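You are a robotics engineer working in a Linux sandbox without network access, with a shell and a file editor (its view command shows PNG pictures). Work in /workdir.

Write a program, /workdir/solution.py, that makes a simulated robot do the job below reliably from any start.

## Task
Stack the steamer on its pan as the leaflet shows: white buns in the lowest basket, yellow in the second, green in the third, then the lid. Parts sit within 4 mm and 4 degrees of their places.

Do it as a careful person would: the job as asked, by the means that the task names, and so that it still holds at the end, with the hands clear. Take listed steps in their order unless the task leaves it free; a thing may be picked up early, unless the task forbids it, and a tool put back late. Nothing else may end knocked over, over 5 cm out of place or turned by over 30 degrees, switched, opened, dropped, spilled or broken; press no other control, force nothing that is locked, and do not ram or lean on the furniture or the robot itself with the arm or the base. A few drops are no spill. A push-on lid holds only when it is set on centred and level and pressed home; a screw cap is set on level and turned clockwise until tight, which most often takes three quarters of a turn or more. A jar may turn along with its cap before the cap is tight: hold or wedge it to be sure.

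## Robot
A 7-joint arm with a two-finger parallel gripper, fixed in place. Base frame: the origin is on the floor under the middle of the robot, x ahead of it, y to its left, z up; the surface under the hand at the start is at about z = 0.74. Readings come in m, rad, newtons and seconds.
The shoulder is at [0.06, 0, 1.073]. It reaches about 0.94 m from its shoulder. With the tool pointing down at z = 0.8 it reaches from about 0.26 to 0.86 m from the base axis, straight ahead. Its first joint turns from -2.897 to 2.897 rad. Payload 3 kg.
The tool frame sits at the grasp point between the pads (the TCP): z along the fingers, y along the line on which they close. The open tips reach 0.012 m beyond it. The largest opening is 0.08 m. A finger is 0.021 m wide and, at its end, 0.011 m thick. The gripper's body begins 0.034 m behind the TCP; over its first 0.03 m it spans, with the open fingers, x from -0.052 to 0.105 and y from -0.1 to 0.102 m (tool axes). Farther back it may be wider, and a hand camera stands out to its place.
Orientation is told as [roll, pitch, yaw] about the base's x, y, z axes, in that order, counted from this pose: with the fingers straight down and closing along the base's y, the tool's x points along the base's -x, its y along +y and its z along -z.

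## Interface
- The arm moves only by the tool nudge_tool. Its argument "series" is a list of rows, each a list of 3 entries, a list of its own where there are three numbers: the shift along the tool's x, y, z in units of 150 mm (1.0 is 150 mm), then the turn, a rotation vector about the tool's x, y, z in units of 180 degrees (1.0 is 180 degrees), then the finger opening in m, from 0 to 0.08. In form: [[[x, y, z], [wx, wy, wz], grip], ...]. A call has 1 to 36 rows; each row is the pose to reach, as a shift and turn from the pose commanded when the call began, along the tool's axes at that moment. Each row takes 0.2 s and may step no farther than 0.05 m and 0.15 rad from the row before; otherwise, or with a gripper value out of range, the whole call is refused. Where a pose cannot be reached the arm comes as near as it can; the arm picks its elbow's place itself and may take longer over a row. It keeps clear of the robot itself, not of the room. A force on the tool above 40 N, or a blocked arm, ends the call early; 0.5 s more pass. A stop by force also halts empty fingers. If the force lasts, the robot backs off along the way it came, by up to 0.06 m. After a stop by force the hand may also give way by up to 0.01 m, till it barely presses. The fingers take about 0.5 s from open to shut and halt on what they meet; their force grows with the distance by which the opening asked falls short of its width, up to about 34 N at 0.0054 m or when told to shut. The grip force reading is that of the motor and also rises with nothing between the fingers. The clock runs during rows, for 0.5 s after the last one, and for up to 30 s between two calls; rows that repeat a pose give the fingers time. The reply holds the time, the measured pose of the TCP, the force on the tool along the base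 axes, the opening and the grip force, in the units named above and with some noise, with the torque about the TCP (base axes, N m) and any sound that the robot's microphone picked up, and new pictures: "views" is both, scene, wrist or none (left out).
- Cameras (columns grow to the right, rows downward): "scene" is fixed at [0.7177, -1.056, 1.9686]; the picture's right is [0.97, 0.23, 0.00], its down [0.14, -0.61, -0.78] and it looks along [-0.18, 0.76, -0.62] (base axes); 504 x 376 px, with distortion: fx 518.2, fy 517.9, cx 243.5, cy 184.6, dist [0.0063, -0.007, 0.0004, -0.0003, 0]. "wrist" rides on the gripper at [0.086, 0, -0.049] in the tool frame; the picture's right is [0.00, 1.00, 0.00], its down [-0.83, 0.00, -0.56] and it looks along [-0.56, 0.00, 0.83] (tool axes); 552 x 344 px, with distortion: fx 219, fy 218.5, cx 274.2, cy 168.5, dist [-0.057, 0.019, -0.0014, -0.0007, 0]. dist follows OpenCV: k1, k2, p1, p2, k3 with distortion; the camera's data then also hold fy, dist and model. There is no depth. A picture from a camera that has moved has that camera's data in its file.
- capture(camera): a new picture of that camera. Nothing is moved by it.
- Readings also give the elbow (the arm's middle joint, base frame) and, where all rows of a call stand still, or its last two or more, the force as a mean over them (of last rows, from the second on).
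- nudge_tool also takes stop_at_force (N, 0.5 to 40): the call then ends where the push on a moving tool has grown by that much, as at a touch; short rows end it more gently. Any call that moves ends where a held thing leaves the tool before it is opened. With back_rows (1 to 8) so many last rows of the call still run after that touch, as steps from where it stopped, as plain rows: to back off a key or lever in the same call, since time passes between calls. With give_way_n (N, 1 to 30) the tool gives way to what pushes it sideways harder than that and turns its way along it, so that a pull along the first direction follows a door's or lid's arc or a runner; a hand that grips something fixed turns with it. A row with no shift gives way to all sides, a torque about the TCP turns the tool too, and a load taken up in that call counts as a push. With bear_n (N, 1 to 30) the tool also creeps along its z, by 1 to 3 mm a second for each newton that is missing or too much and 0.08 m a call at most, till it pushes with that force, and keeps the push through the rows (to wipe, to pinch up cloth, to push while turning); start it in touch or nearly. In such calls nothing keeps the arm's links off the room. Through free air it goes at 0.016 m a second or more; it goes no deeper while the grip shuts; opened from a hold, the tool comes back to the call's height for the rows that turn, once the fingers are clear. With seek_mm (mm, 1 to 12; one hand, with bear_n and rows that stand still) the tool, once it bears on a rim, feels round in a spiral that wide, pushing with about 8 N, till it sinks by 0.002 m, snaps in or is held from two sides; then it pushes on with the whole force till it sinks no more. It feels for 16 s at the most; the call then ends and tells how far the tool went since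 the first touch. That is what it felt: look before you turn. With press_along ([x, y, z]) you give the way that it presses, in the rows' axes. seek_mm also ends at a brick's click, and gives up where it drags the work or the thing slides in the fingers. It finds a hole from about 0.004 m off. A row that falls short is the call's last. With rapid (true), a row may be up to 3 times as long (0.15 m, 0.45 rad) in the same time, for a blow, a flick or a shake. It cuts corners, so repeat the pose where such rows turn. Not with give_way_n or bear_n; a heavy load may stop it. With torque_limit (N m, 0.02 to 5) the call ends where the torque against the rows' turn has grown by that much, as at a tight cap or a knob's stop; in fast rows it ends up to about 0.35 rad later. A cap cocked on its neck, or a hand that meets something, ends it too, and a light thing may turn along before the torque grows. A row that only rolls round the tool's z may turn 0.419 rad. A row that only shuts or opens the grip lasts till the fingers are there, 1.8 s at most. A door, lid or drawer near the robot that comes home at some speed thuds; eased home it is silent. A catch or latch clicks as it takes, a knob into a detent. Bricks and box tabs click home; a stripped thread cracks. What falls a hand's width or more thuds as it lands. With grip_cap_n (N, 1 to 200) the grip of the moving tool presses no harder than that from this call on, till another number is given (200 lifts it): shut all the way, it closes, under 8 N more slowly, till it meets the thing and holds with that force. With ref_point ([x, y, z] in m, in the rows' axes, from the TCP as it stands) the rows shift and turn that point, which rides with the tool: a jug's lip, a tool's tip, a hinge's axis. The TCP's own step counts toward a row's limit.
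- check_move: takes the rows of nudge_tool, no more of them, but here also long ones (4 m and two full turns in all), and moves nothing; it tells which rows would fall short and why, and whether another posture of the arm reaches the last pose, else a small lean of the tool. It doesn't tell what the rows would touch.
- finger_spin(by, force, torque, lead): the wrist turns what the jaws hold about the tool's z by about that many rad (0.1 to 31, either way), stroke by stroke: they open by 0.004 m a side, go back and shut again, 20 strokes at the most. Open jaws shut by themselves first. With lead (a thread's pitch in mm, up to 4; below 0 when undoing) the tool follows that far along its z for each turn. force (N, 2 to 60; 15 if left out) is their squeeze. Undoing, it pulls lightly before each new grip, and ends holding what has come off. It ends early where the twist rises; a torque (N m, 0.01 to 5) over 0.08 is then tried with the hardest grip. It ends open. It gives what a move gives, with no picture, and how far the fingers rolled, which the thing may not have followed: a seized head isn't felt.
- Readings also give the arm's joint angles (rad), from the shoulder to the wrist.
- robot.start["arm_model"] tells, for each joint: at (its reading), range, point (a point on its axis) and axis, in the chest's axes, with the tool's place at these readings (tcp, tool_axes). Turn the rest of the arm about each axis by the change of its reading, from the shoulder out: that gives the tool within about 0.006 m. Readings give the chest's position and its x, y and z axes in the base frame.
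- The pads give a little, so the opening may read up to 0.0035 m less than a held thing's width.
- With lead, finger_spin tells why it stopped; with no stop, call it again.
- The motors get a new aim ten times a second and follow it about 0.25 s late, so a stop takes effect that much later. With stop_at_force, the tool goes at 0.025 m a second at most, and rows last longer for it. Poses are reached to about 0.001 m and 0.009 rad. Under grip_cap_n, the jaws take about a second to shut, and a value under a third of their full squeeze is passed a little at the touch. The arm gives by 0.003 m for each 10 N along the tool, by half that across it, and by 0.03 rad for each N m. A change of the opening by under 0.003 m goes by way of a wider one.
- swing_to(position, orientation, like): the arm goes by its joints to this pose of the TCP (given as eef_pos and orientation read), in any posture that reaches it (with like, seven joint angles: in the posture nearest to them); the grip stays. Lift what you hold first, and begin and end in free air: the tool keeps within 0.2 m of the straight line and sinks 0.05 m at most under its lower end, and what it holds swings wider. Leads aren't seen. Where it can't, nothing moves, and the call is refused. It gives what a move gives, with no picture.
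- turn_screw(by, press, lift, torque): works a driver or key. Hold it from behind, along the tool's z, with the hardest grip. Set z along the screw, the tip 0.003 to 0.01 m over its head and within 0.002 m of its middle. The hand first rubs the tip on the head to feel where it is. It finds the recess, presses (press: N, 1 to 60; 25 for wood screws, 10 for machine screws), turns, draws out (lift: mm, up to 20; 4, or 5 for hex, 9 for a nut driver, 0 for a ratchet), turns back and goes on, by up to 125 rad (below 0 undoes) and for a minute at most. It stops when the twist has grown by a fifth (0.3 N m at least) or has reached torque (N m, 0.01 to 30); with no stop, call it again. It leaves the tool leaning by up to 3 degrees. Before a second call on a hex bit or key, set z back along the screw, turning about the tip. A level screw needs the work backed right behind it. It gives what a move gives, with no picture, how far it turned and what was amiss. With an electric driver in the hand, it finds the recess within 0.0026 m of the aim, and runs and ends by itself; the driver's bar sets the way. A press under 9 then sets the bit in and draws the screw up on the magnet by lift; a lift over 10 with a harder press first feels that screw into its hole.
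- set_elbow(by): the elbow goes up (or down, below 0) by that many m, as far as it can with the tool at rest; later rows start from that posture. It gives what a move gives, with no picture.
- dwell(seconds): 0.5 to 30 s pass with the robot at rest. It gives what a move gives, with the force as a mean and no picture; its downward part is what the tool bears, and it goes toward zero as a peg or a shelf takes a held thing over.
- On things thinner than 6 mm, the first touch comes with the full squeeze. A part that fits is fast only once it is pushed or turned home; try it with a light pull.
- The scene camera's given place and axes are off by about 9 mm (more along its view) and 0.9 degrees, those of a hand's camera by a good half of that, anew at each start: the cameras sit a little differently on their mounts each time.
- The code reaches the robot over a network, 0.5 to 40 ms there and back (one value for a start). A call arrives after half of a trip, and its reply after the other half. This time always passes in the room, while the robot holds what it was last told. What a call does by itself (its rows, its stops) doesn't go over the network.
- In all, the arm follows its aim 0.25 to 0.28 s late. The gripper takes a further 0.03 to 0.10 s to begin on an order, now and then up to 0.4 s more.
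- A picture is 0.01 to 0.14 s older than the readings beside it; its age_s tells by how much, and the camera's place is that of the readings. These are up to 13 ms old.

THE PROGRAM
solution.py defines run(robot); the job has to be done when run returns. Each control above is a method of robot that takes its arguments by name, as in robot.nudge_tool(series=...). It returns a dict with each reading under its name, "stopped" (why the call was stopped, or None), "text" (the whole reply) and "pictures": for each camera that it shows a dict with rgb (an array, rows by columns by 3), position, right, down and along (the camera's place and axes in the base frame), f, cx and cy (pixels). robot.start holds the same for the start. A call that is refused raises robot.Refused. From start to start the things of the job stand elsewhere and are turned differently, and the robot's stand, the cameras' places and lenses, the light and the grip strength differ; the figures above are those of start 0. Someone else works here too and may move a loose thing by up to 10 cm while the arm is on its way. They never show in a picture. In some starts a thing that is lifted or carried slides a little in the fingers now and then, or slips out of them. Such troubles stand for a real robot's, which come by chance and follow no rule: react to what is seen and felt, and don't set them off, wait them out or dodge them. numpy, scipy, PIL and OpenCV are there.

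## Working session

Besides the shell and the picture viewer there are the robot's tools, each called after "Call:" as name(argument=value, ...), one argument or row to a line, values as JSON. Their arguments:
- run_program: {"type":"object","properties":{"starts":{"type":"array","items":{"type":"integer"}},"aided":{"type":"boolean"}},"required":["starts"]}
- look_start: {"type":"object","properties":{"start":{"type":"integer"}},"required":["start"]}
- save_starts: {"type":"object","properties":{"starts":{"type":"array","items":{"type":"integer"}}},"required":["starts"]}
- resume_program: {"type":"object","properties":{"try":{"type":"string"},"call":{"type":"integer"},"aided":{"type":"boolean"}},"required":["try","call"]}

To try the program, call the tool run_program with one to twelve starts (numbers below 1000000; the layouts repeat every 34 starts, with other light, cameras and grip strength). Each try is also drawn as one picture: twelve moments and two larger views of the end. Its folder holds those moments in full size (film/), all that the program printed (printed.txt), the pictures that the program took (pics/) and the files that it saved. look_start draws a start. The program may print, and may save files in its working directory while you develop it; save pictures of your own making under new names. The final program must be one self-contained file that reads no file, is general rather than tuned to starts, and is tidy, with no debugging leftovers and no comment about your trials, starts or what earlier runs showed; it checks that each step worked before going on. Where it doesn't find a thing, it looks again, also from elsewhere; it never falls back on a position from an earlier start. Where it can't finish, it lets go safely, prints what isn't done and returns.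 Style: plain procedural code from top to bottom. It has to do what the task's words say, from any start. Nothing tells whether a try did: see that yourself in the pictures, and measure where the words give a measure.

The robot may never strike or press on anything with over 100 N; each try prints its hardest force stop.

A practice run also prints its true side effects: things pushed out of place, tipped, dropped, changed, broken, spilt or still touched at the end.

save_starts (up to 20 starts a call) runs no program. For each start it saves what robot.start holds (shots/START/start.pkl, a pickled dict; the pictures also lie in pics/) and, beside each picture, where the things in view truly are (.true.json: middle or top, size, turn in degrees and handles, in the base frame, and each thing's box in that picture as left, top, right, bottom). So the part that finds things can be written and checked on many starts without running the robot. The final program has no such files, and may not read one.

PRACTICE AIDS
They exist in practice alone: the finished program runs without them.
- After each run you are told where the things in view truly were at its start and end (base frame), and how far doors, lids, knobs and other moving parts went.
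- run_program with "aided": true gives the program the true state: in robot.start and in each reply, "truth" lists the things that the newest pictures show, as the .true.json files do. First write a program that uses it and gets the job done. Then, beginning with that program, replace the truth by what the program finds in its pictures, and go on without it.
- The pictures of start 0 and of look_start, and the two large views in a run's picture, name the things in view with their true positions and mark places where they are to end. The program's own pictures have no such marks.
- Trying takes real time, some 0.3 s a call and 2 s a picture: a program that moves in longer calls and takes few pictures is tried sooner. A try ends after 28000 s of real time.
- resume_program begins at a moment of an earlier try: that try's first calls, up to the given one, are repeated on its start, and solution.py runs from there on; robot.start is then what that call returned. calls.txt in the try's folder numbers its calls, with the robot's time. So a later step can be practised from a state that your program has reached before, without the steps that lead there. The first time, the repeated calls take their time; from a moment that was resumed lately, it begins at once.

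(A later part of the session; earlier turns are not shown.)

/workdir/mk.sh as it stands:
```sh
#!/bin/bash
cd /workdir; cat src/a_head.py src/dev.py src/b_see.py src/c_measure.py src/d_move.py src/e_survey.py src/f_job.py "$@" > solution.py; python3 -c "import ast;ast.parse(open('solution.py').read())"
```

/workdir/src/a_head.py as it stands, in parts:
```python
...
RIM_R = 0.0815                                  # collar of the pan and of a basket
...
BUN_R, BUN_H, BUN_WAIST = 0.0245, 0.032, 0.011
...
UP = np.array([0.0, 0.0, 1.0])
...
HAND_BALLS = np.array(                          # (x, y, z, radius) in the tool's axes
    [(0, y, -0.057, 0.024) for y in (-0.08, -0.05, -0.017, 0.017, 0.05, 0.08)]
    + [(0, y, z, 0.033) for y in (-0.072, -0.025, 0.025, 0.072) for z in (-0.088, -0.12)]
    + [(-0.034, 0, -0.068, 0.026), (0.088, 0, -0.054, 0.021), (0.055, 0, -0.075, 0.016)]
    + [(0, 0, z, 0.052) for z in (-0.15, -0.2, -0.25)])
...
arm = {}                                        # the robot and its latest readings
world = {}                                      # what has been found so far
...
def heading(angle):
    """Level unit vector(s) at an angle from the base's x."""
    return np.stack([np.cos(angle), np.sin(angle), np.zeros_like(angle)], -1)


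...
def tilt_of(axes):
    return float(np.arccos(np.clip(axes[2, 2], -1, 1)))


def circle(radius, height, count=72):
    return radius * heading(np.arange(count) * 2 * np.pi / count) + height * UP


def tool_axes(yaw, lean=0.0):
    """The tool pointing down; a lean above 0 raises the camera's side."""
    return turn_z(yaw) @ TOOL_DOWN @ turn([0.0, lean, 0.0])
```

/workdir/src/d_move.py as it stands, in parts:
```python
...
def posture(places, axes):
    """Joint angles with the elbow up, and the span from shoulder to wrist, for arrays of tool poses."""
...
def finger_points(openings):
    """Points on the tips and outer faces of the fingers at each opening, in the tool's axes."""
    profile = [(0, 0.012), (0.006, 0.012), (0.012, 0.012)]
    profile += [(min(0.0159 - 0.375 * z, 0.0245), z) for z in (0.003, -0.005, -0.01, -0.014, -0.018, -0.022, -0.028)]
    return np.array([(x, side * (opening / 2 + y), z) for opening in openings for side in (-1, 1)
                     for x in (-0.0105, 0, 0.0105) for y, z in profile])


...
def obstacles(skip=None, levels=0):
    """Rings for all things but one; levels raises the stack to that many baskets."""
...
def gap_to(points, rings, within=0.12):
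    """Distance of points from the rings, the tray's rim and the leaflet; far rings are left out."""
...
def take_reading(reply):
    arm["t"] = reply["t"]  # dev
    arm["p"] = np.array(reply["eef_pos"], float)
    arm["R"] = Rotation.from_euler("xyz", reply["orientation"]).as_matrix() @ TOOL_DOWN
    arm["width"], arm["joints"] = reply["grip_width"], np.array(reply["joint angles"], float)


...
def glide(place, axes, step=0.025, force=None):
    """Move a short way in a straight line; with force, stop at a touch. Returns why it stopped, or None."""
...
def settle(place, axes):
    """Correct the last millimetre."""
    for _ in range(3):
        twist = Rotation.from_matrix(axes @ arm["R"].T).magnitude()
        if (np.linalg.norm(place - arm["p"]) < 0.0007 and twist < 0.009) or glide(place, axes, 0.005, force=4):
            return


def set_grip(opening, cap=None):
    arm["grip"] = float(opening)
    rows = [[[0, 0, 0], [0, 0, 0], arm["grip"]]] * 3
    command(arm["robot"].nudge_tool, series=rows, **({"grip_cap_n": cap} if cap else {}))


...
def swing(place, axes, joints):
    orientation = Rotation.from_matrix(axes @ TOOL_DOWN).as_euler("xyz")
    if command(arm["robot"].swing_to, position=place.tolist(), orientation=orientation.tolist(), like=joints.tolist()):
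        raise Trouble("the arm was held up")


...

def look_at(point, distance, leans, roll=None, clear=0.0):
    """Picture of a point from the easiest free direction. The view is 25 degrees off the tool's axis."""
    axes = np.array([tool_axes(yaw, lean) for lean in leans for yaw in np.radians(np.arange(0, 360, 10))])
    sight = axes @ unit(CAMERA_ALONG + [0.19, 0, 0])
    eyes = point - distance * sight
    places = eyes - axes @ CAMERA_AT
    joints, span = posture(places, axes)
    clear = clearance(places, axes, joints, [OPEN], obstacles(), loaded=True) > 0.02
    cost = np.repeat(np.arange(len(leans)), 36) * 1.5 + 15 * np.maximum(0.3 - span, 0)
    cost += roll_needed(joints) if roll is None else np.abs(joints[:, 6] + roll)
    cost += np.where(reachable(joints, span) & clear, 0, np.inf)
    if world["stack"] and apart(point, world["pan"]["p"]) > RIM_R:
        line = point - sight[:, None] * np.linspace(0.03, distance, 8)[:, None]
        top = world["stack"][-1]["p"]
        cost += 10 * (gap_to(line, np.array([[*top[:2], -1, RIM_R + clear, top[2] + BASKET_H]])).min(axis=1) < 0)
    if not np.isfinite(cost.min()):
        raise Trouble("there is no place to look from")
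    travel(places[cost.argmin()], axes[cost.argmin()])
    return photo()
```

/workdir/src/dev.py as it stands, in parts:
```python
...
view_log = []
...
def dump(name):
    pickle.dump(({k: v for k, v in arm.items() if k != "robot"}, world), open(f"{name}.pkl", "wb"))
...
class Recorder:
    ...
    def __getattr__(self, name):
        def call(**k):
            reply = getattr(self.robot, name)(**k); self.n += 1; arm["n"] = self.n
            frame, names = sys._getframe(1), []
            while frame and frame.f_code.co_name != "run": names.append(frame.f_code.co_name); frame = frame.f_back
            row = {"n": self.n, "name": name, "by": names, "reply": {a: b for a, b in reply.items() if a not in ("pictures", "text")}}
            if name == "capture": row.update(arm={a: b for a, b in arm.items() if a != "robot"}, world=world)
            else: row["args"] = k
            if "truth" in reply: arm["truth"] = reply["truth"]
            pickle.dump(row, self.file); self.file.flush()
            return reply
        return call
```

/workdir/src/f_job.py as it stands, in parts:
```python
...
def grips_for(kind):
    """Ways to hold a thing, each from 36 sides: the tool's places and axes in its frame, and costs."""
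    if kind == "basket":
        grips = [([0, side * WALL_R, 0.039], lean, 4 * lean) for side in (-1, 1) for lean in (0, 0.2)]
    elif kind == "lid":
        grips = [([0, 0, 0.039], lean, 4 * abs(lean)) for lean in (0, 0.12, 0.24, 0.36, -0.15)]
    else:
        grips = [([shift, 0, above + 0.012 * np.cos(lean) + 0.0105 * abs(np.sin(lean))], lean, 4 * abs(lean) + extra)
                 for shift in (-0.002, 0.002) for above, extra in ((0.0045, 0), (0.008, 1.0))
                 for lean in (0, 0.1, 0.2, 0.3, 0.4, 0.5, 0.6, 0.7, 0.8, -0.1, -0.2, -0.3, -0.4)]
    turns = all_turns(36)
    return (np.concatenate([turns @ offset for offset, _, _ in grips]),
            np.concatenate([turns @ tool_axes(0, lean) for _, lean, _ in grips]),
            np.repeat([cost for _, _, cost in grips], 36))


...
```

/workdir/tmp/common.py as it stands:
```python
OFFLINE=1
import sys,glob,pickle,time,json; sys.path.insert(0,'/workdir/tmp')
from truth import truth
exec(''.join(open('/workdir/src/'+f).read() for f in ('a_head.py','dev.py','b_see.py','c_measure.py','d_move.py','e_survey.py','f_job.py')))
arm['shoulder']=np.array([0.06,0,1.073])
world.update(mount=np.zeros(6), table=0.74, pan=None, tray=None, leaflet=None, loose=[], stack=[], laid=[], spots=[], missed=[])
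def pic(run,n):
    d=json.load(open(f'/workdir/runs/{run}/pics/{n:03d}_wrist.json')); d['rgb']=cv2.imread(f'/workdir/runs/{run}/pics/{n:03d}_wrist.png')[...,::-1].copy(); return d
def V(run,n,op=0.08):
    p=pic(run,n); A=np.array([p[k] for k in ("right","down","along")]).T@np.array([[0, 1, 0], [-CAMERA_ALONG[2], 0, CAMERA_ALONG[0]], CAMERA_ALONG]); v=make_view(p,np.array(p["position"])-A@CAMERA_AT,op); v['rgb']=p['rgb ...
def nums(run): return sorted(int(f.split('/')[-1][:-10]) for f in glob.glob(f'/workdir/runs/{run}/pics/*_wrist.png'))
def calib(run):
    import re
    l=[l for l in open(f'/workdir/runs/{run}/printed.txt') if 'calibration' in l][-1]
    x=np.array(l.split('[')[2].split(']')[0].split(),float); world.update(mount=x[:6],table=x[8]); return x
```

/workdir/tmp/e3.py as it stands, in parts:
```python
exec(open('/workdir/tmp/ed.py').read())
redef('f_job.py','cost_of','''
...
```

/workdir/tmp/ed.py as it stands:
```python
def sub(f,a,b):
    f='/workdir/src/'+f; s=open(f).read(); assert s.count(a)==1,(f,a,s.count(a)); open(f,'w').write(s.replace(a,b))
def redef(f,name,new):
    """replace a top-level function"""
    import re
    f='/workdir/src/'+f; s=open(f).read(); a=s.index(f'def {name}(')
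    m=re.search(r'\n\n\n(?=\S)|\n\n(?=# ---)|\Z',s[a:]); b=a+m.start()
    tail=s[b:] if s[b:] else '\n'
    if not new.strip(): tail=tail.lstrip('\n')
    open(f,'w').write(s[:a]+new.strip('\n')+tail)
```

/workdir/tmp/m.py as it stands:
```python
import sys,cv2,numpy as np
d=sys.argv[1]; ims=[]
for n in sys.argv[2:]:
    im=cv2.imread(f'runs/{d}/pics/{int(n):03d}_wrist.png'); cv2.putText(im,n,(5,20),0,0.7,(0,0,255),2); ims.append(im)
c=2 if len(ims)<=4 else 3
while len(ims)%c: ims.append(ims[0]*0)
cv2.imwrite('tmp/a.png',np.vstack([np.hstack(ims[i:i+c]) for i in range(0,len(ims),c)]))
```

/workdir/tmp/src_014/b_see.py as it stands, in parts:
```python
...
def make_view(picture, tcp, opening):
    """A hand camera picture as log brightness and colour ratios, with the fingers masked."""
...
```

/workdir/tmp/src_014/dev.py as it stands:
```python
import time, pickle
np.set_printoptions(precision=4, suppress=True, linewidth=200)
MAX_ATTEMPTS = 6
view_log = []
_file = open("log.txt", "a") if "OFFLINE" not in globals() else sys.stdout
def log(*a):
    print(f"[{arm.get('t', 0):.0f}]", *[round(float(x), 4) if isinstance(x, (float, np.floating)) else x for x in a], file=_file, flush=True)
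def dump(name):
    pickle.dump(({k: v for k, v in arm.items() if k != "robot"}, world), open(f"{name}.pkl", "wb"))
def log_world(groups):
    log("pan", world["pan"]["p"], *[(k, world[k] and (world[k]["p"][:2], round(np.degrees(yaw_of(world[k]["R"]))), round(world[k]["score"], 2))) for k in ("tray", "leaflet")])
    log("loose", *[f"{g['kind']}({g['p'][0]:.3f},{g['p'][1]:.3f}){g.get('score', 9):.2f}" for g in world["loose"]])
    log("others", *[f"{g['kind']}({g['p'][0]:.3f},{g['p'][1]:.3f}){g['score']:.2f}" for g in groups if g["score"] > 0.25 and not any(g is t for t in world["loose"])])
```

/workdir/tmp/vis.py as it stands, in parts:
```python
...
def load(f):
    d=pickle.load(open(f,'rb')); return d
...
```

```bash
cd /workdir && python3 - <<'EOF'
exec(open('/workdir/tmp/ed.py').read())
sub('f_job.py','((0.0045, 0), (0.008, 1.0))','((0.004, 0), (0.007, 0.8), (0.0098, 2.5))')
sub('dev.py','''            pickle.dump(row, self.file); self.file.flush()
''','''            pickle.dump(row, self.file); self.file.flush()
            if reply.get("stopped") and k.get("stop_at_force") != 2 and name != "capture": self.capture(camera="wrist"); self.capture(camera="scene")
''')
EOF
cat > tmp/aid.py <<'EOF'


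_measure_bun = measure_bun
def measure_bun(views, colour, place, freedoms, reach, on_paper=False, axes=np.eye(3)):
    things = arm["truth"]["things"] if isinstance(arm["truth"], dict) else arm["truth"]
    true = [np.array(t["centre"]) - BUN_H / 2 * UP for t in things if t["name"] == colour + " bun"]
    true = [p for p in true if np.linalg.norm(p - place) < max(1.4 * reach, 0.02)]
    view_log.append(1)
    if not true:
        return None
    p = min(true, key=lambda p: np.linalg.norm(p - place))
    if len(freedoms) == 2:
        p[2] = place[2]
    return p
EOF
./mk.sh tmp/aid.py; python3 tmp/t7.py 12 4 | cut -c1-250
```

```text
12 | B1.2/0.5 3.7/2.2L6 3.5/1.6L17 3.3/1.5L17 | B1.1/0.5 7.8/2.1h 3.6/1.6L17 3.3/1.6L17 | B1.1/0.5 3.6/2.2L6 6.3/1.4L17n 3.7/1.6L17 | L1.5/0.5L7 10s
4 | B1.1/0.6 7.2/1.8L6h 3.1/1.8L11 7.4/2.2L6nh SHg2.2/0.5 SHginf/4.3 | B1.1/0.5 4.2/2.2L6n 3.3/1.8L11 3.8/1.9L11 SHginf/5.3 | B1.0/0.5 4.5/1.8L29 3.1/1.8L11 inf/5.2 | L1.5/0.5 8s
```

Call:
run_program(
  starts=[0,1,2,4,31,9,12,21],
  aided=true,
)

```text
start 0: the program crashed; ended at 206 s after 138 calls; force stops 0; side effects: none; picture: runs/016_start0/film.png
truly, at the start (base frame, m): steamer pan middle [0.269, 0.346, 0.775], turned -43.0 degrees; steamer basket middle [0.116, 0.466, 0.766], turned -42.0 degrees; white bun middle [0.324, 0.183, 0.756], turned -174.0 degrees; white bun middle [0.506, 0.272, 0.76], turned 5.0 degrees; white bun middle [0.719, 0.27, 0.756], turned 92.0 degrees; steamer basket middle [0.036, 0.808, 0.766], turned 87.0 degrees; yellow bun middle [0.456, 0.223, 0.76], turned -28.0 degrees; yellow bun middle [0.595, 0.245, 0.76], turned 63.0 degrees; yellow bun middle [0.506, 0.371, 0.76], turned 72.0 degrees; steamer basket middle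 [0.235, 0.651, 0.766], turned 57.0 degrees; green bun middle [0.541, 0.075, 0.756], turned -87.0 degrees; green bun middle [0.574, 0.435, 0.756], turned 57.0 degrees; green bun middle [0.656, 0.359, 0.756], turned -66.0 degrees; woven lid middle [0.447, 0.506, 0.763], turned -44.0 degrees; bun tray middle [0.506, 0.272, 0.746], turned -45.0 degrees; leaflet middle [0.627, 0.602, 0.873], turned -45.0 degrees
truly, at the end (base frame, m): steamer pan middle [0.27, 0.346, 0.775], turned -43.0 degrees; steamer basket middle [0.272, 0.345, 0.828], turned -41.0 degrees; white bun middle [0.296, 0.373, 0.828], turned -94.0 degrees; white bun middle [0.238, 0.352, 0.828], turned -28.0 degrees; white bun middle [0.284, 0.311, 0.828], turned -112.0 degrees; steamer basket middle [0.036, 0.808, 0.766], turned 87.0 degrees; yellow bun middle [0.456, 0.223, 0.76], turned -28.0 degrees; yellow bun middle [0.595, 0.245, 0.76], turned 63.0 degrees; yellow bun middle [0.506, 0.371, 0.76], turned 72.0 degrees; steamer basket middle [0.235, 0.651, 0.766], turned 57.0 degrees; green bun middle [0.541, 0.075, 0.756], turned -87.0 degrees; green bun middle [0.574, 0.435, 0.756], turned 57.0 degrees; green bun middle [0.656, 0.359, 0.756], turned -66.0 degrees; woven lid middle [0.447, 0.506, 0.763], turned -44.0 degrees; bun tray middle [0.506, 0.272, 0.746], turned -45.0 degrees; leaflet middle [0.627, 0.602, 0.873], turned -45.0 degrees
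truly, parts that move: light switch rocker turns from -7 (shut) to 7 (open) degrees: -7 at the start, -7 to -7 on the way, -7 at the end
Traceback (most recent call last):
  File "solution.py", line 1445, in run
    build()
    ~~~~~^^
  File "solution.py", line 1413, in build
    add_basket()
    ~~~~~~~~~~^^
  File "solution.py", line 1350, in add_basket
    find_basket(basket)
    ~~~~~~~~~~~^^^^^^^^
  File "solution.py", line 1044, in find_basket
    pose = measure_basket(look_at(basket["p"] + LINER_H * UP, 0.19, leans, roll), guesses_round(basket["p"]))
                          ~~~~~~~^^^^^^^^^^^^^^^^^^^^^^^^^^^^^^^^^^^^^^^^^^^^^^^
  File "solution.py", line 867, in look_at
    cost += 10 * (gap_to(line, np.array([[*top[:2], -1, RIM_R + clear, top[2] + BASKET_H]])).min(axis=1) < 0)
                               ~~~~~~~~^^^^^^^^^^^^^^^^^^^^^^^^^^^^^^^^^^^^^^^^^^^^^^^^^^^^
ValueError: setting an array element with a sequence. The requested array has an inhomogeneous shape after 2 dimensions. The detected shape was (1, 5) + inhomogeneous part.

start 1: the program crashed; ended at 283 s after 186 calls; force stops 0; side effects: none; picture: runs/016_start1/film.png
truly, at the start (base frame, m): steamer pan middle [0.379, -0.245, 0.775], turned -95.0 degrees; steamer basket middle [0.425, -0.037, 0.766], turned -85.0 degrees; white bun middle [0.343, -0.398, 0.756], turned 121.0 degrees; white bun middle [0.582, -0.429, 0.76], turned -156.0 degrees; white bun middle [0.644, -0.632, 0.756], turned -87.0 degrees; steamer basket middle [0.481, 0.218, 0.766], turned -132.0 degrees; yellow bun middle [0.43, -0.465, 0.76], turned -73.0 degrees; yellow bun middle [0.326, -0.618, 0.756], turned -60.0 degrees; yellow bun middle [0.69, -0.529, 0.756], turned 85.0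 degrees; steamer basket middle [0.618, -0.027, 0.766], turned 93.0 degrees; green bun middle [0.339, -0.526, 0.756], turned -105.0 degrees; green bun middle [0.45, -0.386, 0.76], turned -96.0 degrees; green bun middle [0.667, -0.372, 0.756], turned -123.0 degrees; woven lid middle [0.611, -0.243, 0.763], turned -89.0 degrees; leaflet middle [0.819, -0.238, 0.873], turned -89.0 degrees
truly, at the end (base frame, m): steamer pan middle [0.38, -0.244, 0.775], turned -95.0 degrees; steamer basket middle [0.379, -0.242, 0.828], turned -96.0 degrees; white bun middle [0.416, -0.245, 0.828], turned 85.0 degrees; white bun middle [0.363, -0.209, 0.828], turned 143.0 degrees; white bun middle [0.358, -0.271, 0.828], turned -151.0 degrees; steamer basket middle [0.481, 0.218, 0.766], turned -132.0 degrees; yellow bun middle [0.43, -0.465, 0.76], turned -73.0 degrees; yellow bun middle [0.326, -0.618, 0.756], turned -60.0 degrees; yellow bun middle [0.69, -0.529, 0.756], turned 85.0 degrees; steamer basket middle [0.618, -0.027, 0.766], turned 93.0 degrees; green bun middle [0.339, -0.526, 0.756], turned -105.0 degrees; green bun middle [0.45, -0.386, 0.76], turned -96.0 degrees; green bun middle [0.667, -0.372, 0.756], turned -123.0 degrees; woven lid middle [0.611, -0.243, 0.763], turned -89.0 degrees; bun tray middle [0.5, -0.465, 0.746], turned -90.0 degrees; leaflet middle [0.819, -0.238, 0.873], turned -89.0 degrees
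Trying again: the stack is not where it was.
Traceback (most recent call last):
  File "solution.py", line 1445, in run
    build()
    ~~~~~^^
  File "solution.py", line 1413, in build
    add_basket()
    ~~~~~~~~~~^^
  File "solution.py", line 1350, in add_basket
    find_basket(basket)
    ~~~~~~~~~~~^^^^^^^^
  File "solution.py", line 1044, in find_basket
    pose = measure_basket(look_at(basket["p"] + LINER_H * UP, 0.19, leans, roll), guesses_round(basket["p"]))
                          ~~~~~~~^^^^^^^^^^^^^^^^^^^^^^^^^^^^^^^^^^^^^^^^^^^^^^^
  File "solution.py", line 867, in look_at
    cost += 10 * (gap_to(line, np.array([[*top[:2], -1, RIM_R + clear, top[2] + BASKET_H]])).min(axis=1) < 0)
                               ~~~~~~~~^^^^^^^^^^^^^^^^^^^^^^^^^^^^^^^^^^^^^^^^^^^^^^^^^^^^
ValueError: setting an array element with a sequence. The requested array has an inhomogeneous shape after 2 dimensions. The detected shape was (1, 5) + inhomogeneous part.

start 2: the program ran to its end; ended at 250 s after 148 calls; force stops 0; side effects: none; picture: runs/016_start2/film.png
truly, at the start (base frame, m): steamer pan middle [0.292, 0.384, 0.775], turned -1.0 degrees; steamer basket middle [0.081, 0.374, 0.766], turned -11.0 degrees; white bun middle [0.429, 0.329, 0.756], turned 117.0 degrees; white bun middle [0.53, 0.331, 0.756], turned 174.0 degrees; white bun middle [0.585, 0.57, 0.76], turned 100.0 degrees; steamer basket middle [-0.213, 0.43, 0.766], turned -86.0 degrees; yellow bun middle [0.6, 0.418, 0.76], turned 50.0 degrees; yellow bun middle [0.685, 0.537, 0.756], turned -59.0 degrees; yellow bun middle [0.489, 0.573, 0.76], turned 148.0 degrees; steamer basket middle [0.082, 0.585, 0.766], turned 83.0 degrees; green bun middle [0.625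, 0.318, 0.756], turned 178.0 degrees; green bun middle [0.504, 0.432, 0.76], turned -92.0 degrees; green bun middle [0.451, 0.668, 0.756], turned 51.0 degrees; woven lid middle [0.301, 0.602, 0.763], turned -8.0 degrees
truly, at the end (base frame, m): steamer pan middle [0.292, 0.384, 0.775], turned -1.0 degrees; steamer basket middle [0.081, 0.374, 0.766], turned -11.0 degrees; white bun middle [0.429, 0.329, 0.756], turned 117.0 degrees; white bun middle [0.53, 0.331, 0.756], turned 174.0 degrees; white bun middle [0.585, 0.57, 0.76], turned 100.0 degrees; steamer basket middle [-0.213, 0.43, 0.766], turned -86.0 degrees; yellow bun middle [0.6, 0.418, 0.76], turned 50.0 degrees; yellow bun middle [0.685, 0.537, 0.756], turned -59.0 degrees; yellow bun middle [0.489, 0.573, 0.76], turned 148.0 degrees; steamer basket middle [0.082, 0.585, 0.766], turned 83.0 degrees; green bun middle [0.625, 0.318, 0.756], turned 178.0 degrees; green bun middle [0.504, 0.432, 0.76], turned -92.0 degrees; green bun middle [0.451, 0.668, 0.756], turned 51.0 degrees; woven lid middle [0.301, 0.602, 0.763], turned -8.0 degrees; handwheel middle [-0.385, 0.61, 0.761], turned 0.0 degrees; steel roller middle [-0.453, 0.411, 0.763], turned 90.0 degrees
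Trying again: a move was refused: it found no way there; nothing moved.
Trying again: a move was refused: it found no way there; nothing moved.
Trying again: a move was refused: it found no way there; nothing moved.
Trying again: a move was refused: it found no way there; nothing moved.
Trying again: a move was refused: it found no way there; nothing moved.
Trying again: a move was refused: it found no way there; nothing moved.
Not done

start 4: the program crashed; ended at 239 s after 152 calls; force stops 0; side effects: none; picture: runs/016_start4/film.png
truly, at the start (base frame, m): steamer pan middle [0.29, 0.383, 0.775], turned -2.0 degrees; steamer basket middle [0.06, 0.396, 0.766], turned 10.0 degrees; white bun middle [0.44, 0.41, 0.76], turned 0.0 degrees; white bun middle [0.51, 0.48, 0.76], turned 50.0 degrees; white bun middle [0.585, 0.563, 0.76], turned 151.0 degrees; steamer basket middle [-0.171, 0.54, 0.766], turned -131.0 degrees; yellow bun middle [0.566, 0.396, 0.76], turned 59.0 degrees; yellow bun middle [0.648, 0.479, 0.756], turned 120.0 degrees; yellow bun middle [0.545, 0.665, 0.756], turned 76.0 degrees; steamer basket middle [0.064, 0.608, 0.766], turned 177.0 degrees; green bun middle [0.466, 0.308, 0.756], turned -54.0 degrees; green bun middle [0.625, 0.679, 0.756], turned -110.0 degrees; green bun middle [0.492, 0.554, 0.76], turned 1.0 degrees; woven lid middle [0.269, 0.604, 0.763], turned -7.0 degrees; bun tray middle [0.51, 0.48, 0.746], turned 0.0 degrees
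truly, at the end (base frame, m): steamer pan middle [0.29, 0.383, 0.775], turned -2.0 degrees; steamer basket middle [0.291, 0.381, 0.828], turned -2.0 degrees; white bun middle [0.293, 0.418, 0.828], turned -131.0 degrees; white bun middle [0.259, 0.363, 0.828], turned -11.0 degrees; steamer basket middle [-0.171, 0.54, 0.766], turned -131.0 degrees; yellow bun middle [0.566, 0.396, 0.76], turned 59.0 degrees; yellow bun middle [0.648, 0.479, 0.756], turned 120.0 degrees; yellow bun middle [0.544, 0.664, 0.756], turned 76.0 degrees; steamer basket middle [0.064, 0.608, 0.766], turned 177.0 degrees; green bun middle [0.466, 0.308, 0.756], turned -54.0 degrees; green bun middle [0.111, 0.395, 0.756], turned -151.0 degrees; green bun middle [0.492, 0.554, 0.76], turned 1.0 degrees; woven lid middle [0.269, 0.604, 0.763], turned -7.0 degrees; bun tray middle [0.51, 0.48, 0.746], turned 0.0 degrees
Traceback (most recent call last):
  File "solution.py", line 1445, in run
    build()
    ~~~~~^^
  File "solution.py", line 1413, in build
    add_basket()
    ~~~~~~~~~~^^
  File "solution.py", line 1350, in add_basket
    find_basket(basket)
    ~~~~~~~~~~~^^^^^^^^
  File "solution.py", line 1044, in find_basket
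    pose = measure_basket(look_at(basket["p"] + LINER_H * UP, 0.19, leans, roll), guesses_round(basket["p"]))
                          ~~~~~~~^^^^^^^^^^^^^^^^^^^^^^^^^^^^^^^^^^^^^^^^^^^^^^^
  File "solution.py", line 867, in look_at
    cost += 10 * (gap_to(line, np.array([[*top[:2], -1, RIM_R + clear, top[2] + BASKET_H]])).min(axis=1) < 0)
                               ~~~~~~~~^^^^^^^^^^^^^^^^^^^^^^^^^^^^^^^^^^^^^^^^^^^^^^^^^^^^
ValueError: setting an array element with a sequence. The requested array has an inhomogeneous shape after 2 dimensions. The detected shape was (1, 5) + inhomogeneous part.

start 31: the program crashed; ended at 328 s after 235 calls; force stops 0; side effects: none; picture: runs/016_start31/film.png
truly, at the start (base frame, m): steamer pan middle [0.552, 0.085, 0.775], turned -45.0 degrees; steamer basket middle [0.396, 0.199, 0.766], turned -49.0 degrees; white bun middle [0.676, -0.018, 0.76], turned 158.0 degrees; white bun middle [0.803, 0.016, 0.76], turned 16.0 degrees; white bun middle [0.911, 0.111, 0.756], turned 61.0 degrees; steamer basket middle [0.305, 0.466, 0.766], turned 151.0 degrees; yellow bun middle [0.705, -0.166, 0.756], turned 101.0 degrees; yellow bun middle [0.937, -0.116, 0.756], turned -63.0 degrees; yellow bun middle [0.893, 0.001, 0.76], turned -42.0 degrees; steamer basket middle [0.56, 0.365, 0.766], turned 37.0 degrees; green bun middle [0.809, -0.239, 0.756], turned 79.0 degrees; green bun middle [0.601, -0.079, 0.756], turned 10.0 degrees; green bun middle [0.826, 0.177, 0.756], turned -173.0 degrees; woven lid middle [0.706, 0.237, 0.763], turned -45.0 degrees
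truly, at the end (base frame, m): steamer pan middle [0.551, 0.086, 0.775], turned -46.0 degrees; steamer basket middle [0.551, 0.086, 0.828], turned -50.0 degrees; white bun middle [0.578, 0.11, 0.828], turned 19.0 degrees; white bun middle [0.517, 0.098, 0.828], turned -47.0 degrees; white bun middle [0.556, 0.05, 0.828], turned 61.0 degrees; steamer basket middle [0.305, 0.466, 0.766], turned 151.0 degrees; yellow bun middle [0.705, -0.166, 0.756], turned 101.0 degrees; yellow bun middle [0.937, -0.116, 0.756], turned -63.0 degrees; yellow bun middle [0.893, 0.001, 0.76], turned -42.0 degrees; steamer basket middle [0.56, 0.365, 0.766], turned 37.0 degrees; green bun middle [0.809, -0.239, 0.756], turned 79.0 degrees; green bun middle [0.601, -0.079, 0.756], turned 10.0 degrees; green bun middle [0.826, 0.177, 0.756], turned -173.0 degrees; woven lid middle [0.706, 0.237, 0.763], turned -45.0 degrees; bun tray middle [0.788, -0.011, 0.746], turned -45.0 degrees; leaflet middle [0.869, 0.364, 0.873], turned -47.0 degrees
Trying again: the white bun does not go down.
Traceback (most recent call last):
  File "solution.py", line 1445, in run
    build()
    ~~~~~^^
  File "solution.py", line 1413, in build
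    add_basket()
    ~~~~~~~~~~^^
  File "solution.py", line 1350, in add_basket
    find_basket(basket)
    ~~~~~~~~~~~^^^^^^^^
  File "solution.py", line 1044, in find_basket
    pose = measure_basket(look_at(basket["p"] + LINER_H * UP, 0.19, leans, roll), guesses_round(basket["p"]))
                          ~~~~~~~^^^^^^^^^^^^^^^^^^^^^^^^^^^^^^^^^^^^^^^^^^^^^^^
  File "solution.py", line 867, in look_at
    cost += 10 * (gap_to(line, np.array([[*top[:2], -1, RIM_R + clear, top[2] + BASKET_H]])).min(axis=1) < 0)
                               ~~~~~~~~^^^^^^^^^^^^^^^^^^^^^^^^^^^^^^^^^^^^^^^^^^^^^^^^^^^^
ValueError: setting an array element with a sequence. The requested array has an inhomogeneous shape after 2 dimensions. The detected shape was (1, 5) + inhomogeneous part.

start 9: the program crashed; ended at 218 s after 150 calls; force stops 0; side effects: none; picture: runs/016_start9/film.png
truly, at the start (base frame, m): steamer pan middle [0.29, 0.399, 0.775], turned -5.0 degrees; steamer basket middle [0.077, 0.36, 0.766], turned 8.0 degrees; white bun middle [0.445, 0.43, 0.76], turned 0.0 degrees; white bun middle [0.674, 0.422, 0.756], turned -168.0 degrees; white bun middle [0.585, 0.57, 0.76], turned 100.0 degrees; steamer basket middle [-0.168, 0.533, 0.766], turned 59.0 degrees; yellow bun middle [0.516, 0.326, 0.756], turned -28.0 degrees; yellow bun middle [0.473, 0.665, 0.756], turned -165.0 degrees; yellow bun middle [0.445, 0.57, 0.76], turned 117.0 degrees; steamer basket middle [0.084, 0.568, 0.766], turned 78.0 degrees; green bun middle [0.609, 0.324, 0.756], turned 146.0 degrees; green bun middle [0.53, 0.445, 0.76], turned 3.0 degrees; green bun middle [0.566, 0.707, 0.756], turned -164.0 degrees; woven lid middle [0.282, 0.617, 0.763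], turned 0.0 degrees
truly, at the end (base frame, m): steamer pan middle [0.29, 0.399, 0.775], turned -5.0 degrees; steamer basket middle [0.292, 0.399, 0.828], turned -7.0 degrees; white bun middle [0.297, 0.436, 0.828], turned -136.0 degrees; white bun middle [0.32, 0.378, 0.828], turned -28.0 degrees; white bun middle [0.257, 0.386, 0.828], turned -100.0 degrees; steamer basket middle [-0.168, 0.533, 0.766], turned 59.0 degrees; yellow bun middle [0.516, 0.326, 0.756], turned -28.0 degrees; yellow bun middle [0.473, 0.665, 0.756], turned -165.0 degrees; yellow bun middle [0.445, 0.57, 0.76], turned 117.0 degrees; steamer basket middle [0.084, 0.568, 0.766], turned 78.0 degrees; green bun middle [0.609, 0.324, 0.756], turned 146.0 degrees; green bun middle [0.53, 0.445, 0.76], turned 3.0 degrees; green bun middle [0.566, 0.707, 0.756], turned -164.0 degrees; woven lid middle [0.282, 0.617, 0.763], turned 0.0 degrees; bun tray middle [0.515, 0.5, 0.746], turned 0.0 degrees; leaflet middle [0.257, 0.818, 0.873], turned 2.0 degrees
Traceback (most recent call last):
  File "solution.py", line 1445, in run
    build()
    ~~~~~^^
  File "solution.py", line 1413, in build
    add_basket()
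    ~~~~~~~~~~^^
  File "solution.py", line 1350, in add_basket
    find_basket(basket)
    ~~~~~~~~~~~^^^^^^^^
  File "solution.py", line 1044, in find_basket
    pose = measure_basket(look_at(basket["p"] + LINER_H * UP, 0.19, leans, roll), guesses_round(basket["p"]))
                          ~~~~~~~^^^^^^^^^^^^^^^^^^^^^^^^^^^^^^^^^^^^^^^^^^^^^^^
  File "solution.py", line 867, in look_at
    cost += 10 * (gap_to(line, np.array([[*top[:2], -1, RIM_R + clear, top[2] + BASKET_H]])).min(axis=1) < 0)
                               ~~~~~~~~^^^^^^^^^^^^^^^^^^^^^^^^^^^^^^^^^^^^^^^^^^^^^^^^^^^^
ValueError: setting an array element with a sequence. The requested array has an inhomogeneous shape after 2 dimensions. The detected shape was (1, 5) + inhomogeneous part.

start 12: the program ran to its end; ended at 257 s after 158 calls; force stops 0; side effects: none; picture: runs/016_start12/film.png
truly, at the start (base frame, m): steamer pan middle [0.233, 0.386, 0.775], turned 3.0 degrees; steamer basket middle [0.046, 0.39, 0.766], turned -2.0 degrees; white bun middle [0.407, 0.321, 0.756], turned 114.0 degrees; white bun middle [0.415, 0.512, 0.76], turned -102.0 degrees; white bun middle [0.356, 0.66, 0.756], turned 166.0 degrees; steamer basket middle [-0.204, 0.459, 0.766], turned -141.0 degrees; yellow bun middle [0.38, 0.419, 0.76], turned -164.0 degrees; yellow bun middle [0.632, 0.326, 0.756], turned 158.0 degrees; yellow bun middle [0.418, 0.583, 0.76], turned 74.0 degrees; steamer basket middle [0.024, 0.584, 0.766], turned 84.0 degrees; green bun middle [0.493, 0.299, 0.756], turned 37.0 degrees; green bun middle [0.53, 0.577, 0.76], turned -104.0 degrees; green bun middle [0.478, 0.67, 0.756], turned 151.0 degrees; woven lid middle [0.227, 0.609, 0.763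], turned -6.0 degrees; bun tray middle [0.465, 0.5, 0.746], turned 0.0 degrees
truly, at the end (base frame, m): steamer pan middle [0.233, 0.386, 0.775], turned 3.0 degrees; steamer basket middle [0.046, 0.39, 0.766], turned -2.0 degrees; white bun middle [0.407, 0.321, 0.756], turned 114.0 degrees; white bun middle [0.415, 0.512, 0.76], turned -102.0 degrees; white bun middle [0.356, 0.66, 0.756], turned 166.0 degrees; steamer basket middle [-0.204, 0.459, 0.766], turned -141.0 degrees; yellow bun middle [0.38, 0.419, 0.76], turned -164.0 degrees; yellow bun middle [0.632, 0.326, 0.756], turned 158.0 degrees; yellow bun middle [0.418, 0.583, 0.76], turned 74.0 degrees; steamer basket middle [0.024, 0.584, 0.766], turned 84.0 degrees; green bun middle [0.493, 0.299, 0.756], turned 37.0 degrees; green bun middle [0.53, 0.577, 0.76], turned -104.0 degrees; green bun middle [0.478, 0.67, 0.756], turned 151.0 degrees; woven lid middle [0.227, 0.609, 0.763], turned -6.0 degrees; handwheel middle [-0.435, 0.61, 0.761], turned 0.0 degrees; steel roller middle [-0.503, 0.412, 0.763], turned 90.0 degrees
Trying again: a move was refused: it found no way there; nothing moved.
Trying again: a move was refused: it found no way there; nothing moved.
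Trying again: a move was refused: it found no way there; nothing moved.
Trying again: a move was refused: it found no way there; nothing moved.
Trying again: a move was refused: it found no way there; nothing moved.
Trying again: a move was refused: it found no way there; nothing moved.
Not done

start 21: the program ran to its end; ended at 316 s after 235 calls; force stops 0; side effects: st basket0 is still touched; picture: runs/016_start21/film.png
truly, at the start (base frame, m): steamer pan middle [0.339, 0.368, 0.775], turned -45.0 degrees; steamer basket middle [0.168, 0.487, 0.766], turned -50.0 degrees; white bun middle [0.389, 0.244, 0.756], turned -138.0 degrees; white bun middle [0.631, 0.243, 0.76], turned -33.0 degrees; white bun middle [0.735, 0.362, 0.756], turned -57.0 degrees; steamer basket middle [0.12, 0.768, 0.766], turned 22.0 degrees; yellow bun middle [0.526, 0.225, 0.76], turned -27.0 degrees; yellow bun middle [0.421, 0.147, 0.756], turned 163.0 degrees; yellow bun middle [0.574, 0.374, 0.76], turned 73.0 degrees; steamer basket middle [0.335, 0.647, 0.766], turned 26.0 degrees; green bun middle [0.653, 0.121, 0.756], turned -144.0 degrees; green bun middle [0.533, 0.078, 0.756], turned 13.0 degrees; green bun middle [0.773, 0.23, 0.756], turned -118.0 degrees; woven lid middle [0.515, 0.512, 0.763], turned -45.0 degrees; bun tray middle [0.575, 0.275, 0.746], turned -44.0 degrees
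truly, at the end (base frame, m): steamer pan middle [0.339, 0.368, 0.775], turned -45.0 degrees; steamer basket middle [0.339, 0.368, 0.828], turned -44.0 degrees; white bun middle [0.389, 0.244, 0.756], turned -138.0 degrees; white bun middle [0.631, 0.243, 0.76], turned -33.0 degrees; white bun middle [0.735, 0.362, 0.756], turned -57.0 degrees; steamer basket middle [0.12, 0.768, 0.766], turned 22.0 degrees; yellow bun middle [0.526, 0.225, 0.76], turned -27.0 degrees; yellow bun middle [0.421, 0.147, 0.756], turned 163.0 degrees; yellow bun middle [0.574, 0.374, 0.76], turned 73.0 degrees; steamer basket middle [0.335, 0.647, 0.766], turned 26.0 degrees; green bun middle [0.653, 0.121, 0.756], turned -144.0 degrees; green bun middle [0.533, 0.078, 0.756], turned 13.0 degrees; green bun middle [0.773, 0.23, 0.756], turned -118.0 degrees; woven lid middle [0.515, 0.512, 0.763], turned -45.0 degrees; bun tray middle [0.575, 0.275, 0.746], turned -44.0 degrees
Trying again: the fingers met something on the way to the white bun.
Trying again: the fingers met something on the way to the white bun.
Trying again: the fingers met something on the way to the white bun.
Trying again: the fingers met something on the way to the white bun.
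Trying again: the fingers met something on the way to the white bun.
Trying again: the fingers met something on the way to the white bun.
Not done
```

```bash
cd /workdir && python3 - <<'EOF'
exec(open('/workdir/tmp/ed.py').read())
sub('d_move.py','roll=None, clear=0.0):','roll=None):')
sub('d_move.py','RIM_R + clear, top','RIM_R, top')
EOF
cat >> tmp/common.py <<'EOF'
def rec(run):
    f=open(f'/workdir/runs/{run}/record.pkl','rb'); out=[]
    while True:
        try: out.append(pickle.load(f))
        except EOFError: return out
def things(r):
    t=r['reply'].get('truth') or []
    return t['things'] if isinstance(t,dict) else t
def restore(r):
    arm.update(r['arm']); world.update(r['world'])
def RV(run,r):
    restore(r); p=pic(run,r['n']); v=make_view(p,r['arm']['p'],r['arm']['width']); v['rgb']=p['rgb']; return v
EOF
ls runs/016_start0/pics | head -8; cat > tmp/t9.py <<'EOF'
exec(open('tmp/common.py').read())
for run in sys.argv[1:]:
    print(run); last=None
    for r in rec(run):
        if r['name']=='capture':
            b=[t for t in things(r) if 'basket' in t['name'] and t['centre'][2]>.8 and t['centre'][2]<.93]
            w=r['world']
            if b and w['stack']:
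                b=min(b,key=lambda t:np.linalg.norm(np.array(t['centre'])-w['stack'][-1]['p']-.026*UP))
                k=(b['centre'],b['yaw'],b['tilt'])
                if k!=last: print(' ',r['n'],r['by'][1:4],*k)
                last=k
        elif r['reply'].get('stopped') and r['args'].get('stop_at_force')!=2: print('   stop',r['n'],r['by'][1:4],r['reply']['stopped'][:80],r['reply']['eef_pos'])
EOF
python3 tmp/t9.py 016_start0 016_start1 016_start31 016_start9 016_start21 | cut -c1-190
```

```text
000_scene.json
000_scene.png
000_wrist.json
000_wrist.png
002_wrist.json
002_wrist.png
004_wrist.json
004_wrist.png
016_start0
  60 ['look_at', 'add_basket', 'build'] [0.269, 0.348, 0.828] -43.0 0
  84 ['look_at', 'find_top_basket', 'inspect_buns'] [0.271, 0.348, 0.828] -43.0 0
  138 ['look_at', 'find_top_basket', 'inspect_buns'] [0.272, 0.345, 0.828] -41.0 0
016_start1
  54 ['look_at', 'add_basket', 'build'] [0.379, -0.244, 0.828] -95.0 0
   stop 61 ['glide', 'creep', 'take'] stopped in row 4: the force on the tool changed by as much as was asked; the com [0.3415, -0.3987, 0.7862]
  62 ['command', 'glide', 'creep'] [0.381, -0.242, 0.828] -95.0 0
  68 ['take', 'add_bun', 'build'] [0.381, -0.241, 0.828] -95.0 0
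  128 ['look_at', 'find_top_basket', 'inspect_buns'] [0.382, -0.242, 0.828] -94.0 0
  155 ['look_at', 'find_top_basket', 'inspect_buns'] [0.381, -0.241, 0.828] -95.0 0
   stop 176 ['glide', 'creep', 'put'] stopped in row 6: the force on the tool changed by as much as was asked; the com [0.3597, -0.2695, 0.8353]
  177 ['command', 'glide', 'creep'] [0.381, -0.242, 0.828] -95.0 0
   stop 179 ['glide', 'creep', 'put'] stopped in row 3: the force on the tool changed by as much as was asked; the com [0.36, -0.2695, 0.8351]
  186 ['look_at', 'find_top_basket', 'inspect_buns'] [0.379, -0.242, 0.828] -96.0 0
016_start31
  56 ['look_at', 'add_basket', 'build'] [0.552, 0.084, 0.828] -45.0 0
  65 ['take', 'add_bun', 'build'] [0.55, 0.084, 0.828] -45.0 0
  81 ['look_at', 'find_top_basket', 'inspect_buns'] [0.554, 0.086, 0.828] -46.0 0
   stop 86 ['glide', 'creep', 'take'] stopped in row 8: the force on the tool changed by as much as was asked; the com [0.5812, 0.1092, 0.8404]
  95 ['take', 'add_bun', 'build'] [0.553, 0.087, 0.828] -46.0 0
  107 ['look_at', 'find_top_basket', 'inspect_buns'] [0.554, 0.086, 0.828] -46.0 0
   stop 122 ['glide', 'creep', 'put'] stopped in row 7: the force on the tool changed by as much as was asked; the com [0.5201, 0.0961, 0.8322]
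  123 ['command', 'glide', 'creep'] [0.553, 0.086, 0.828] -46.0 0
  131 ['look_at', 'find_top_basket', 'inspect_buns'] [0.55, 0.088, 0.828] -49.0 0
   stop 151 ['glide', 'creep', 'put'] stopped in row 6: the force on the tool changed by as much as was asked; the com [0.5562, 0.0551, 0.8346]
   stop 154 ['glide', 'creep', 'put'] stopped in row 3: the force on the tool changed by as much as was asked; the com [0.5561, 0.0549, 0.8346]
   stop 165 ['glide', 'creep', 'put'] stopped in row 6: the force on the tool changed by as much as was asked; the com [0.5568, 0.0539, 0.8345]
   stop 168 ['glide', 'creep', 'put'] stopped in row 3: the force on the tool changed by as much as was asked; the com [0.5558, 0.0538, 0.8345]
   stop 180 ['glide', 'settle', 'put'] stopped in row 2: the force on the tool changed by as much as was asked; the com [0.5565, 0.0549, 0.8348]
  181 ['command', 'glide', 'settle'] [0.551, 0.088, 0.828] -49.0 0
  235 ['look_at', 'find_top_basket', 'inspect_buns'] [0.551, 0.086, 0.828] -50.0 0
016_start9
  61 ['look_at', 'add_basket', 'build'] [0.291, 0.398, 0.828] -5.0 0
  91 ['look_at', 'find_top_basket', 'inspect_buns'] [0.292, 0.4, 0.828] -7.0 0
  127 ['look_at', 'find_top_basket', 'inspect_buns'] [0.291, 0.399, 0.828] -7.0 0
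  150 ['look_at', 'find_top_basket', 'inspect_buns'] [0.292, 0.399, 0.828] -7.0 0
016_start21
  63 ['look_at', 'add_basket', 'build'] [0.339, 0.368, 0.828] -45.0 0
   stop 69 ['glide', 'settle', 'take'] stopped in row 6: the force on the tool changed by as much as was asked; the com [0.3879, 0.2437, 0.8113]
   stop 72 ['glide', 'creep', 'take'] stopped in row 2: the force on the tool changed by as much as was asked; the com [0.388, 0.2435, 0.8111]
   stop 75 ['glide', 'creep', 'take'] stopped in row 3: the force on the tool changed by as much as was asked; the com [0.3875, 0.244, 0.8107]
   stop 101 ['glide', 'settle', 'take'] stopped in row 7: the force on the tool changed by as much as was asked; the com [0.3876, 0.2439, 0.8114]
   stop 104 ['glide', 'creep', 'take'] stopped in row 2: the force on the tool changed by as much as was asked; the com [0.3874, 0.2437, 0.8113]
   stop 107 ['glide', 'creep', 'take'] stopped in row 4: the force on the tool changed by as much as was asked; the com [0.3875, 0.2439, 0.811]
   stop 133 ['glide', 'settle', 'take'] stopped in row 6: the force on the tool changed by as much as was asked; the com [0.3876, 0.244, 0.8115]
   stop 136 ['glide', 'creep', 'take'] stopped in row 2: the force on the tool changed by as much as was asked; the com [0.3878, 0.2435, 0.8108]
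   stop 139 ['glide', 'creep', 'take'] stopped in row 3: the force on the tool changed by as much as was asked; the com [0.3875, 0.2435, 0.8109]
   stop 165 ['glide', 'settle', 'take'] stopped in row 5: the force on the tool changed by as much as was asked; the com [0.3875, 0.2425, 0.8143]
   stop 168 ['glide', 'creep', 'take'] stopped in row 2: the force on the tool changed by as much as was asked; the com [0.3874, 0.2422, 0.8143]
   stop 171 ['glide', 'creep', 'take'] stopped in row 3: the force on the tool changed by as much as was asked; the com [0.3879, 0.2422, 0.8139]
  172 ['command', 'glide', 'creep'] [0.339, 0.368, 0.828] -44.0 0
   stop 195 ['glide', 'settle', 'take'] stopped in row 5: the force on the tool changed by as much as was asked; the com [0.3874, 0.2432, 0.8143]
   stop 198 ['glide', 'creep', 'take'] stopped in row 2: the force on the tool changed by as much as was asked; the com [0.3886, 0.2427, 0.8134]
   stop 201 ['glide', 'creep', 'take'] stopped in row 3: the force on the tool changed by as much as was asked; the com [0.3881, 0.2433, 0.8134]
   stop 227 ['glide', 'settle', 'take'] stopped in row 5: the force on the tool changed by as much as was asked; the com [0.3874, 0.2432, 0.8139]
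   stop 230 ['glide', 'creep', 'take'] stopped in row 2: the force on the tool changed by as much as was asked; the com [0.3876, 0.2432, 0.8135]
   stop 233 ['glide', 'creep', 'take'] stopped in row 4: the force on the tool changed by as much as was asked; the com [0.3879, 0.244, 0.8129]
```

```bash
cd /workdir && cat > tmp/t10.py <<'EOF'
exec(open('tmp/common.py').read())
ev=[]
for run in sys.argv[1:]:
    R=rec(run); seen=set()
    for i,r in enumerate(R):
        if r['name']=='capture': last=r
        elif r['reply'].get('stopped') and r['args'].get('stop_at_force')!=2:
            restore(last); take_reading(r['reply']); k=tuple(np.round(arm['p'],2))
            if k in seen or not world['stack']: continue
            seen.add(k); top=world['stack'][-1]['p']
            rim=np.r_[circle(.0815,.052,360),circle(.0765,.052,360)]+top
            loc=(rim-arm['p'])@arm['R']
            d=np.linalg.norm(loc[:,None]-HAND_BALLS[:,:3],axis=2)-HAND_BALLS[:,3]; a,b=np.unravel_index(d.argmin(),d.shape)
            f=arm['p']+finger_points([arm['width']])@arm['R'].T
            print(run,r['n'],r['by'][3],'lean %.0f'%np.degrees(tilt_of(-arm['R'])),'w',arm['width'],'handgap %.4f'%d.min(),loc[a],'ball',HAND_BALLS[b],'fingergap %.4f'%gap_to(f,obstacles()).min(),r['reply']['contact_force'],r['reply']['wrist_torque'])
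            ev.append((run,r['n'],loc))
pickle.dump(ev,open('tmp/ev.pkl','wb'))
EOF
python3 tmp/t10.py 016_start0 016_start1 016_start31 016_start9 016_start21 016_start4 | cut -c1-220; python3 tmp/m.py 016_start21 70 73 >/dev/null 2>&1; ls runs/016_start21/pics | sed -n '50,75p' | tr '\n' ' '
```

```text
016_start1 61 take lean 6 w 0.0662 handgap 0.0165 [-0.0406  0.0867 -0.0638] ball [ 0.     0.072 -0.088  0.033] fingergap 0.0136 [0.2, 0.7, -0.3] [0.02, 0.0, -0.01]
016_start1 176 put lean 23 w 0.0472 handgap 0.0096 [-0.013  -0.0824 -0.0262] ball [ 0.    -0.08  -0.057  0.024] fingergap 0.0058 [-0.5, 0.2, 0.0] [0.04, -0.04, 0.03]
016_start31 86 take lean 6 w 0.0558 handgap 0.0161 [ 0.1109  0.0004 -0.0248] ball [ 0.088  0.    -0.054  0.021] fingergap 0.0025 [1.0, -0.2, -0.3] [0.01, 0.01, -0.05]
016_start31 122 put lean 17 w 0.0471 handgap 0.0089 [-0.0107  0.0759 -0.0262] ball [ 0.     0.08  -0.057  0.024] fingergap 0.0050 [0.0, -1.1, -0.1] [0.02, -0.03, 0.0]
016_start31 151 put lean 23 w 0.0471 handgap 0.0100 [-0.0132 -0.0783 -0.0257] ball [ 0.    -0.08  -0.057  0.024] fingergap 0.0070 [0.2, 0.1, -0.1] [-0.02, -0.04, 0.0]
016_start31 154 put lean 23 w 0.0471 handgap 0.0100 [-0.0134 -0.0785 -0.0258] ball [ 0.    -0.08  -0.057  0.024] fingergap 0.0068 [-0.3, 1.2, -0.1] [0.08, -0.03, 0.0]
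016_start21 69 take lean 28 w 0.0656 handgap 0.0126 [ 0.0277  0.086  -0.0339] ball [ 0.     0.08  -0.057  0.024] fingergap 0.0096 [-0.3, -0.2, 0.3] [0.05, -0.02, -0.02]
086_scene.png 088_wrist.json 088_wrist.png 089_scene.json 089_scene.png 091_wrist.json 091_wrist.png 092_scene.json 092_scene.png 099_wrist.json 099_wrist.png 101_wrist.json 101_wrist.png 103_wrist.json 103_wrist.png 106_wrist.json 106_wrist.png 108_wrist.json 108_wrist.png 110_wrist.json 110_wrist.png 112_wrist.json 112_wrist.png 115_wrist.json 115_wrist.png 118_wrist.json 
```

```bash
cd /workdir && cat > tmp/probe.py <<'EOF'


def run(robot):
    arm.update(robot=robot, grip=0.05, held=None)
    take_reading(robot.start)
    arm["shoulder"] = np.array(robot.start["chest position"]) + robot.start["arm_model"]["point"][0]
    world.update(mount=np.zeros(6), table=0.74, pan=None, tray=None, leaflet=None, loose=[], stack=[], laid=[], spots=[], missed=[])
    pan = np.array([0.552, 0.085, 0.81]); out = heading(np.radians(-135.0 + 0))   # toward the robot, between the handles?
    out = heading(np.radians(-45.0))
    set_grip(0.05)
    def go(p, R):
        if np.linalg.norm(arm["p"] - p) > 0.15 or Rotation.from_matrix(R @ arm["R"].T).magnitude() > 0.1:
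            if arm["p"][2] < 0.86: glide(np.r_[arm["p"][:2], 0.87], arm["R"])
            q = np.r_[p[:2], 0.87]; swing(q, R, posture(q[None], R[None])[0][0])
        glide(p, R, 0.01); settle(p, R)
    def down(tag, R, rim_xy, zs=(-0.028, -0.053)):
        """rim's outer point at this tool x,y"""
        rim = pan + RIM_R * out
        p = rim - R @ np.array([*rim_xy, zs[0]]); go(p, R)
        s = glide(rim - R @ np.array([*rim_xy, zs[1]]), R, 0.0008, force=2)
        print(tag, ((rim - arm["p"]) @ R).round(4), bool(s))
        glide(p, R, 0.01)
    # pan on the tool's -x side: tool x = out
    R = tool_axes(np.radians(135.0))
    for x in (-0.026, -0.031, -0.035, -0.040, -0.048, -0.055):
        down("-x", R, (x, 0))
    for y in (0.03, 0.06, -0.03, -0.06, 0.09):
        down("-x", R, (-0.036, y))
    down("-x", R, (-0.028, 0.08))
    R = tool_axes(np.radians(-45.0))
    for x in (0.028, 0.035, 0.045, 0.06, 0.075, 0.09, 0.1):
        down("+x", R, (x, 0))
    for y in (0.05, -0.05):
        down("+x", R, (0.075, y))
    # finger profile: pan on the tool's y side
    def side(tag, R, way, z, start):
        rim = pan + RIM_R * out
        p = rim - R @ (np.array(way) * start + [0, 0, z]); go(p, R)
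        s = glide(p + R @ np.array(way) * 0.017, R, 0.0005, force=1.8)
        print(tag, ((rim - arm["p"]) @ R).round(4), arm["width"], bool(s))
        glide(p, R, 0.01)
        t = [t for t in (lambda v: v["things"] if isinstance(v, dict) else v)(robot.capture(camera="scene")["truth"]) if "pan" in t["name"]][0]
        print("   pan", t["centre"])
    R = tool_axes(np.radians(45.0))
    for z, start in ((0.009, 0.012), (0.0, 0.016), (-0.008, 0.019), (-0.015, 0.022), (-0.022, 0.025), (-0.03, 0.027)):
        side("y", R, (0, 1, 0), z, 0.025 + start + 0.009)
EOF
./mk.sh tmp/probe.py; python3 - <<'EOF'
import numpy as np
exec(open('tmp/common.py').read())
out=heading(np.radians(-45.0))
for a in (135,-45,45): print(a,(-out)@tool_axes(np.radians(float(a))))
EOF
```

```text
135 [-1.  0.  0.]
-45 [ 1. -0.  0.]
45 [0. 1. 0.]
```

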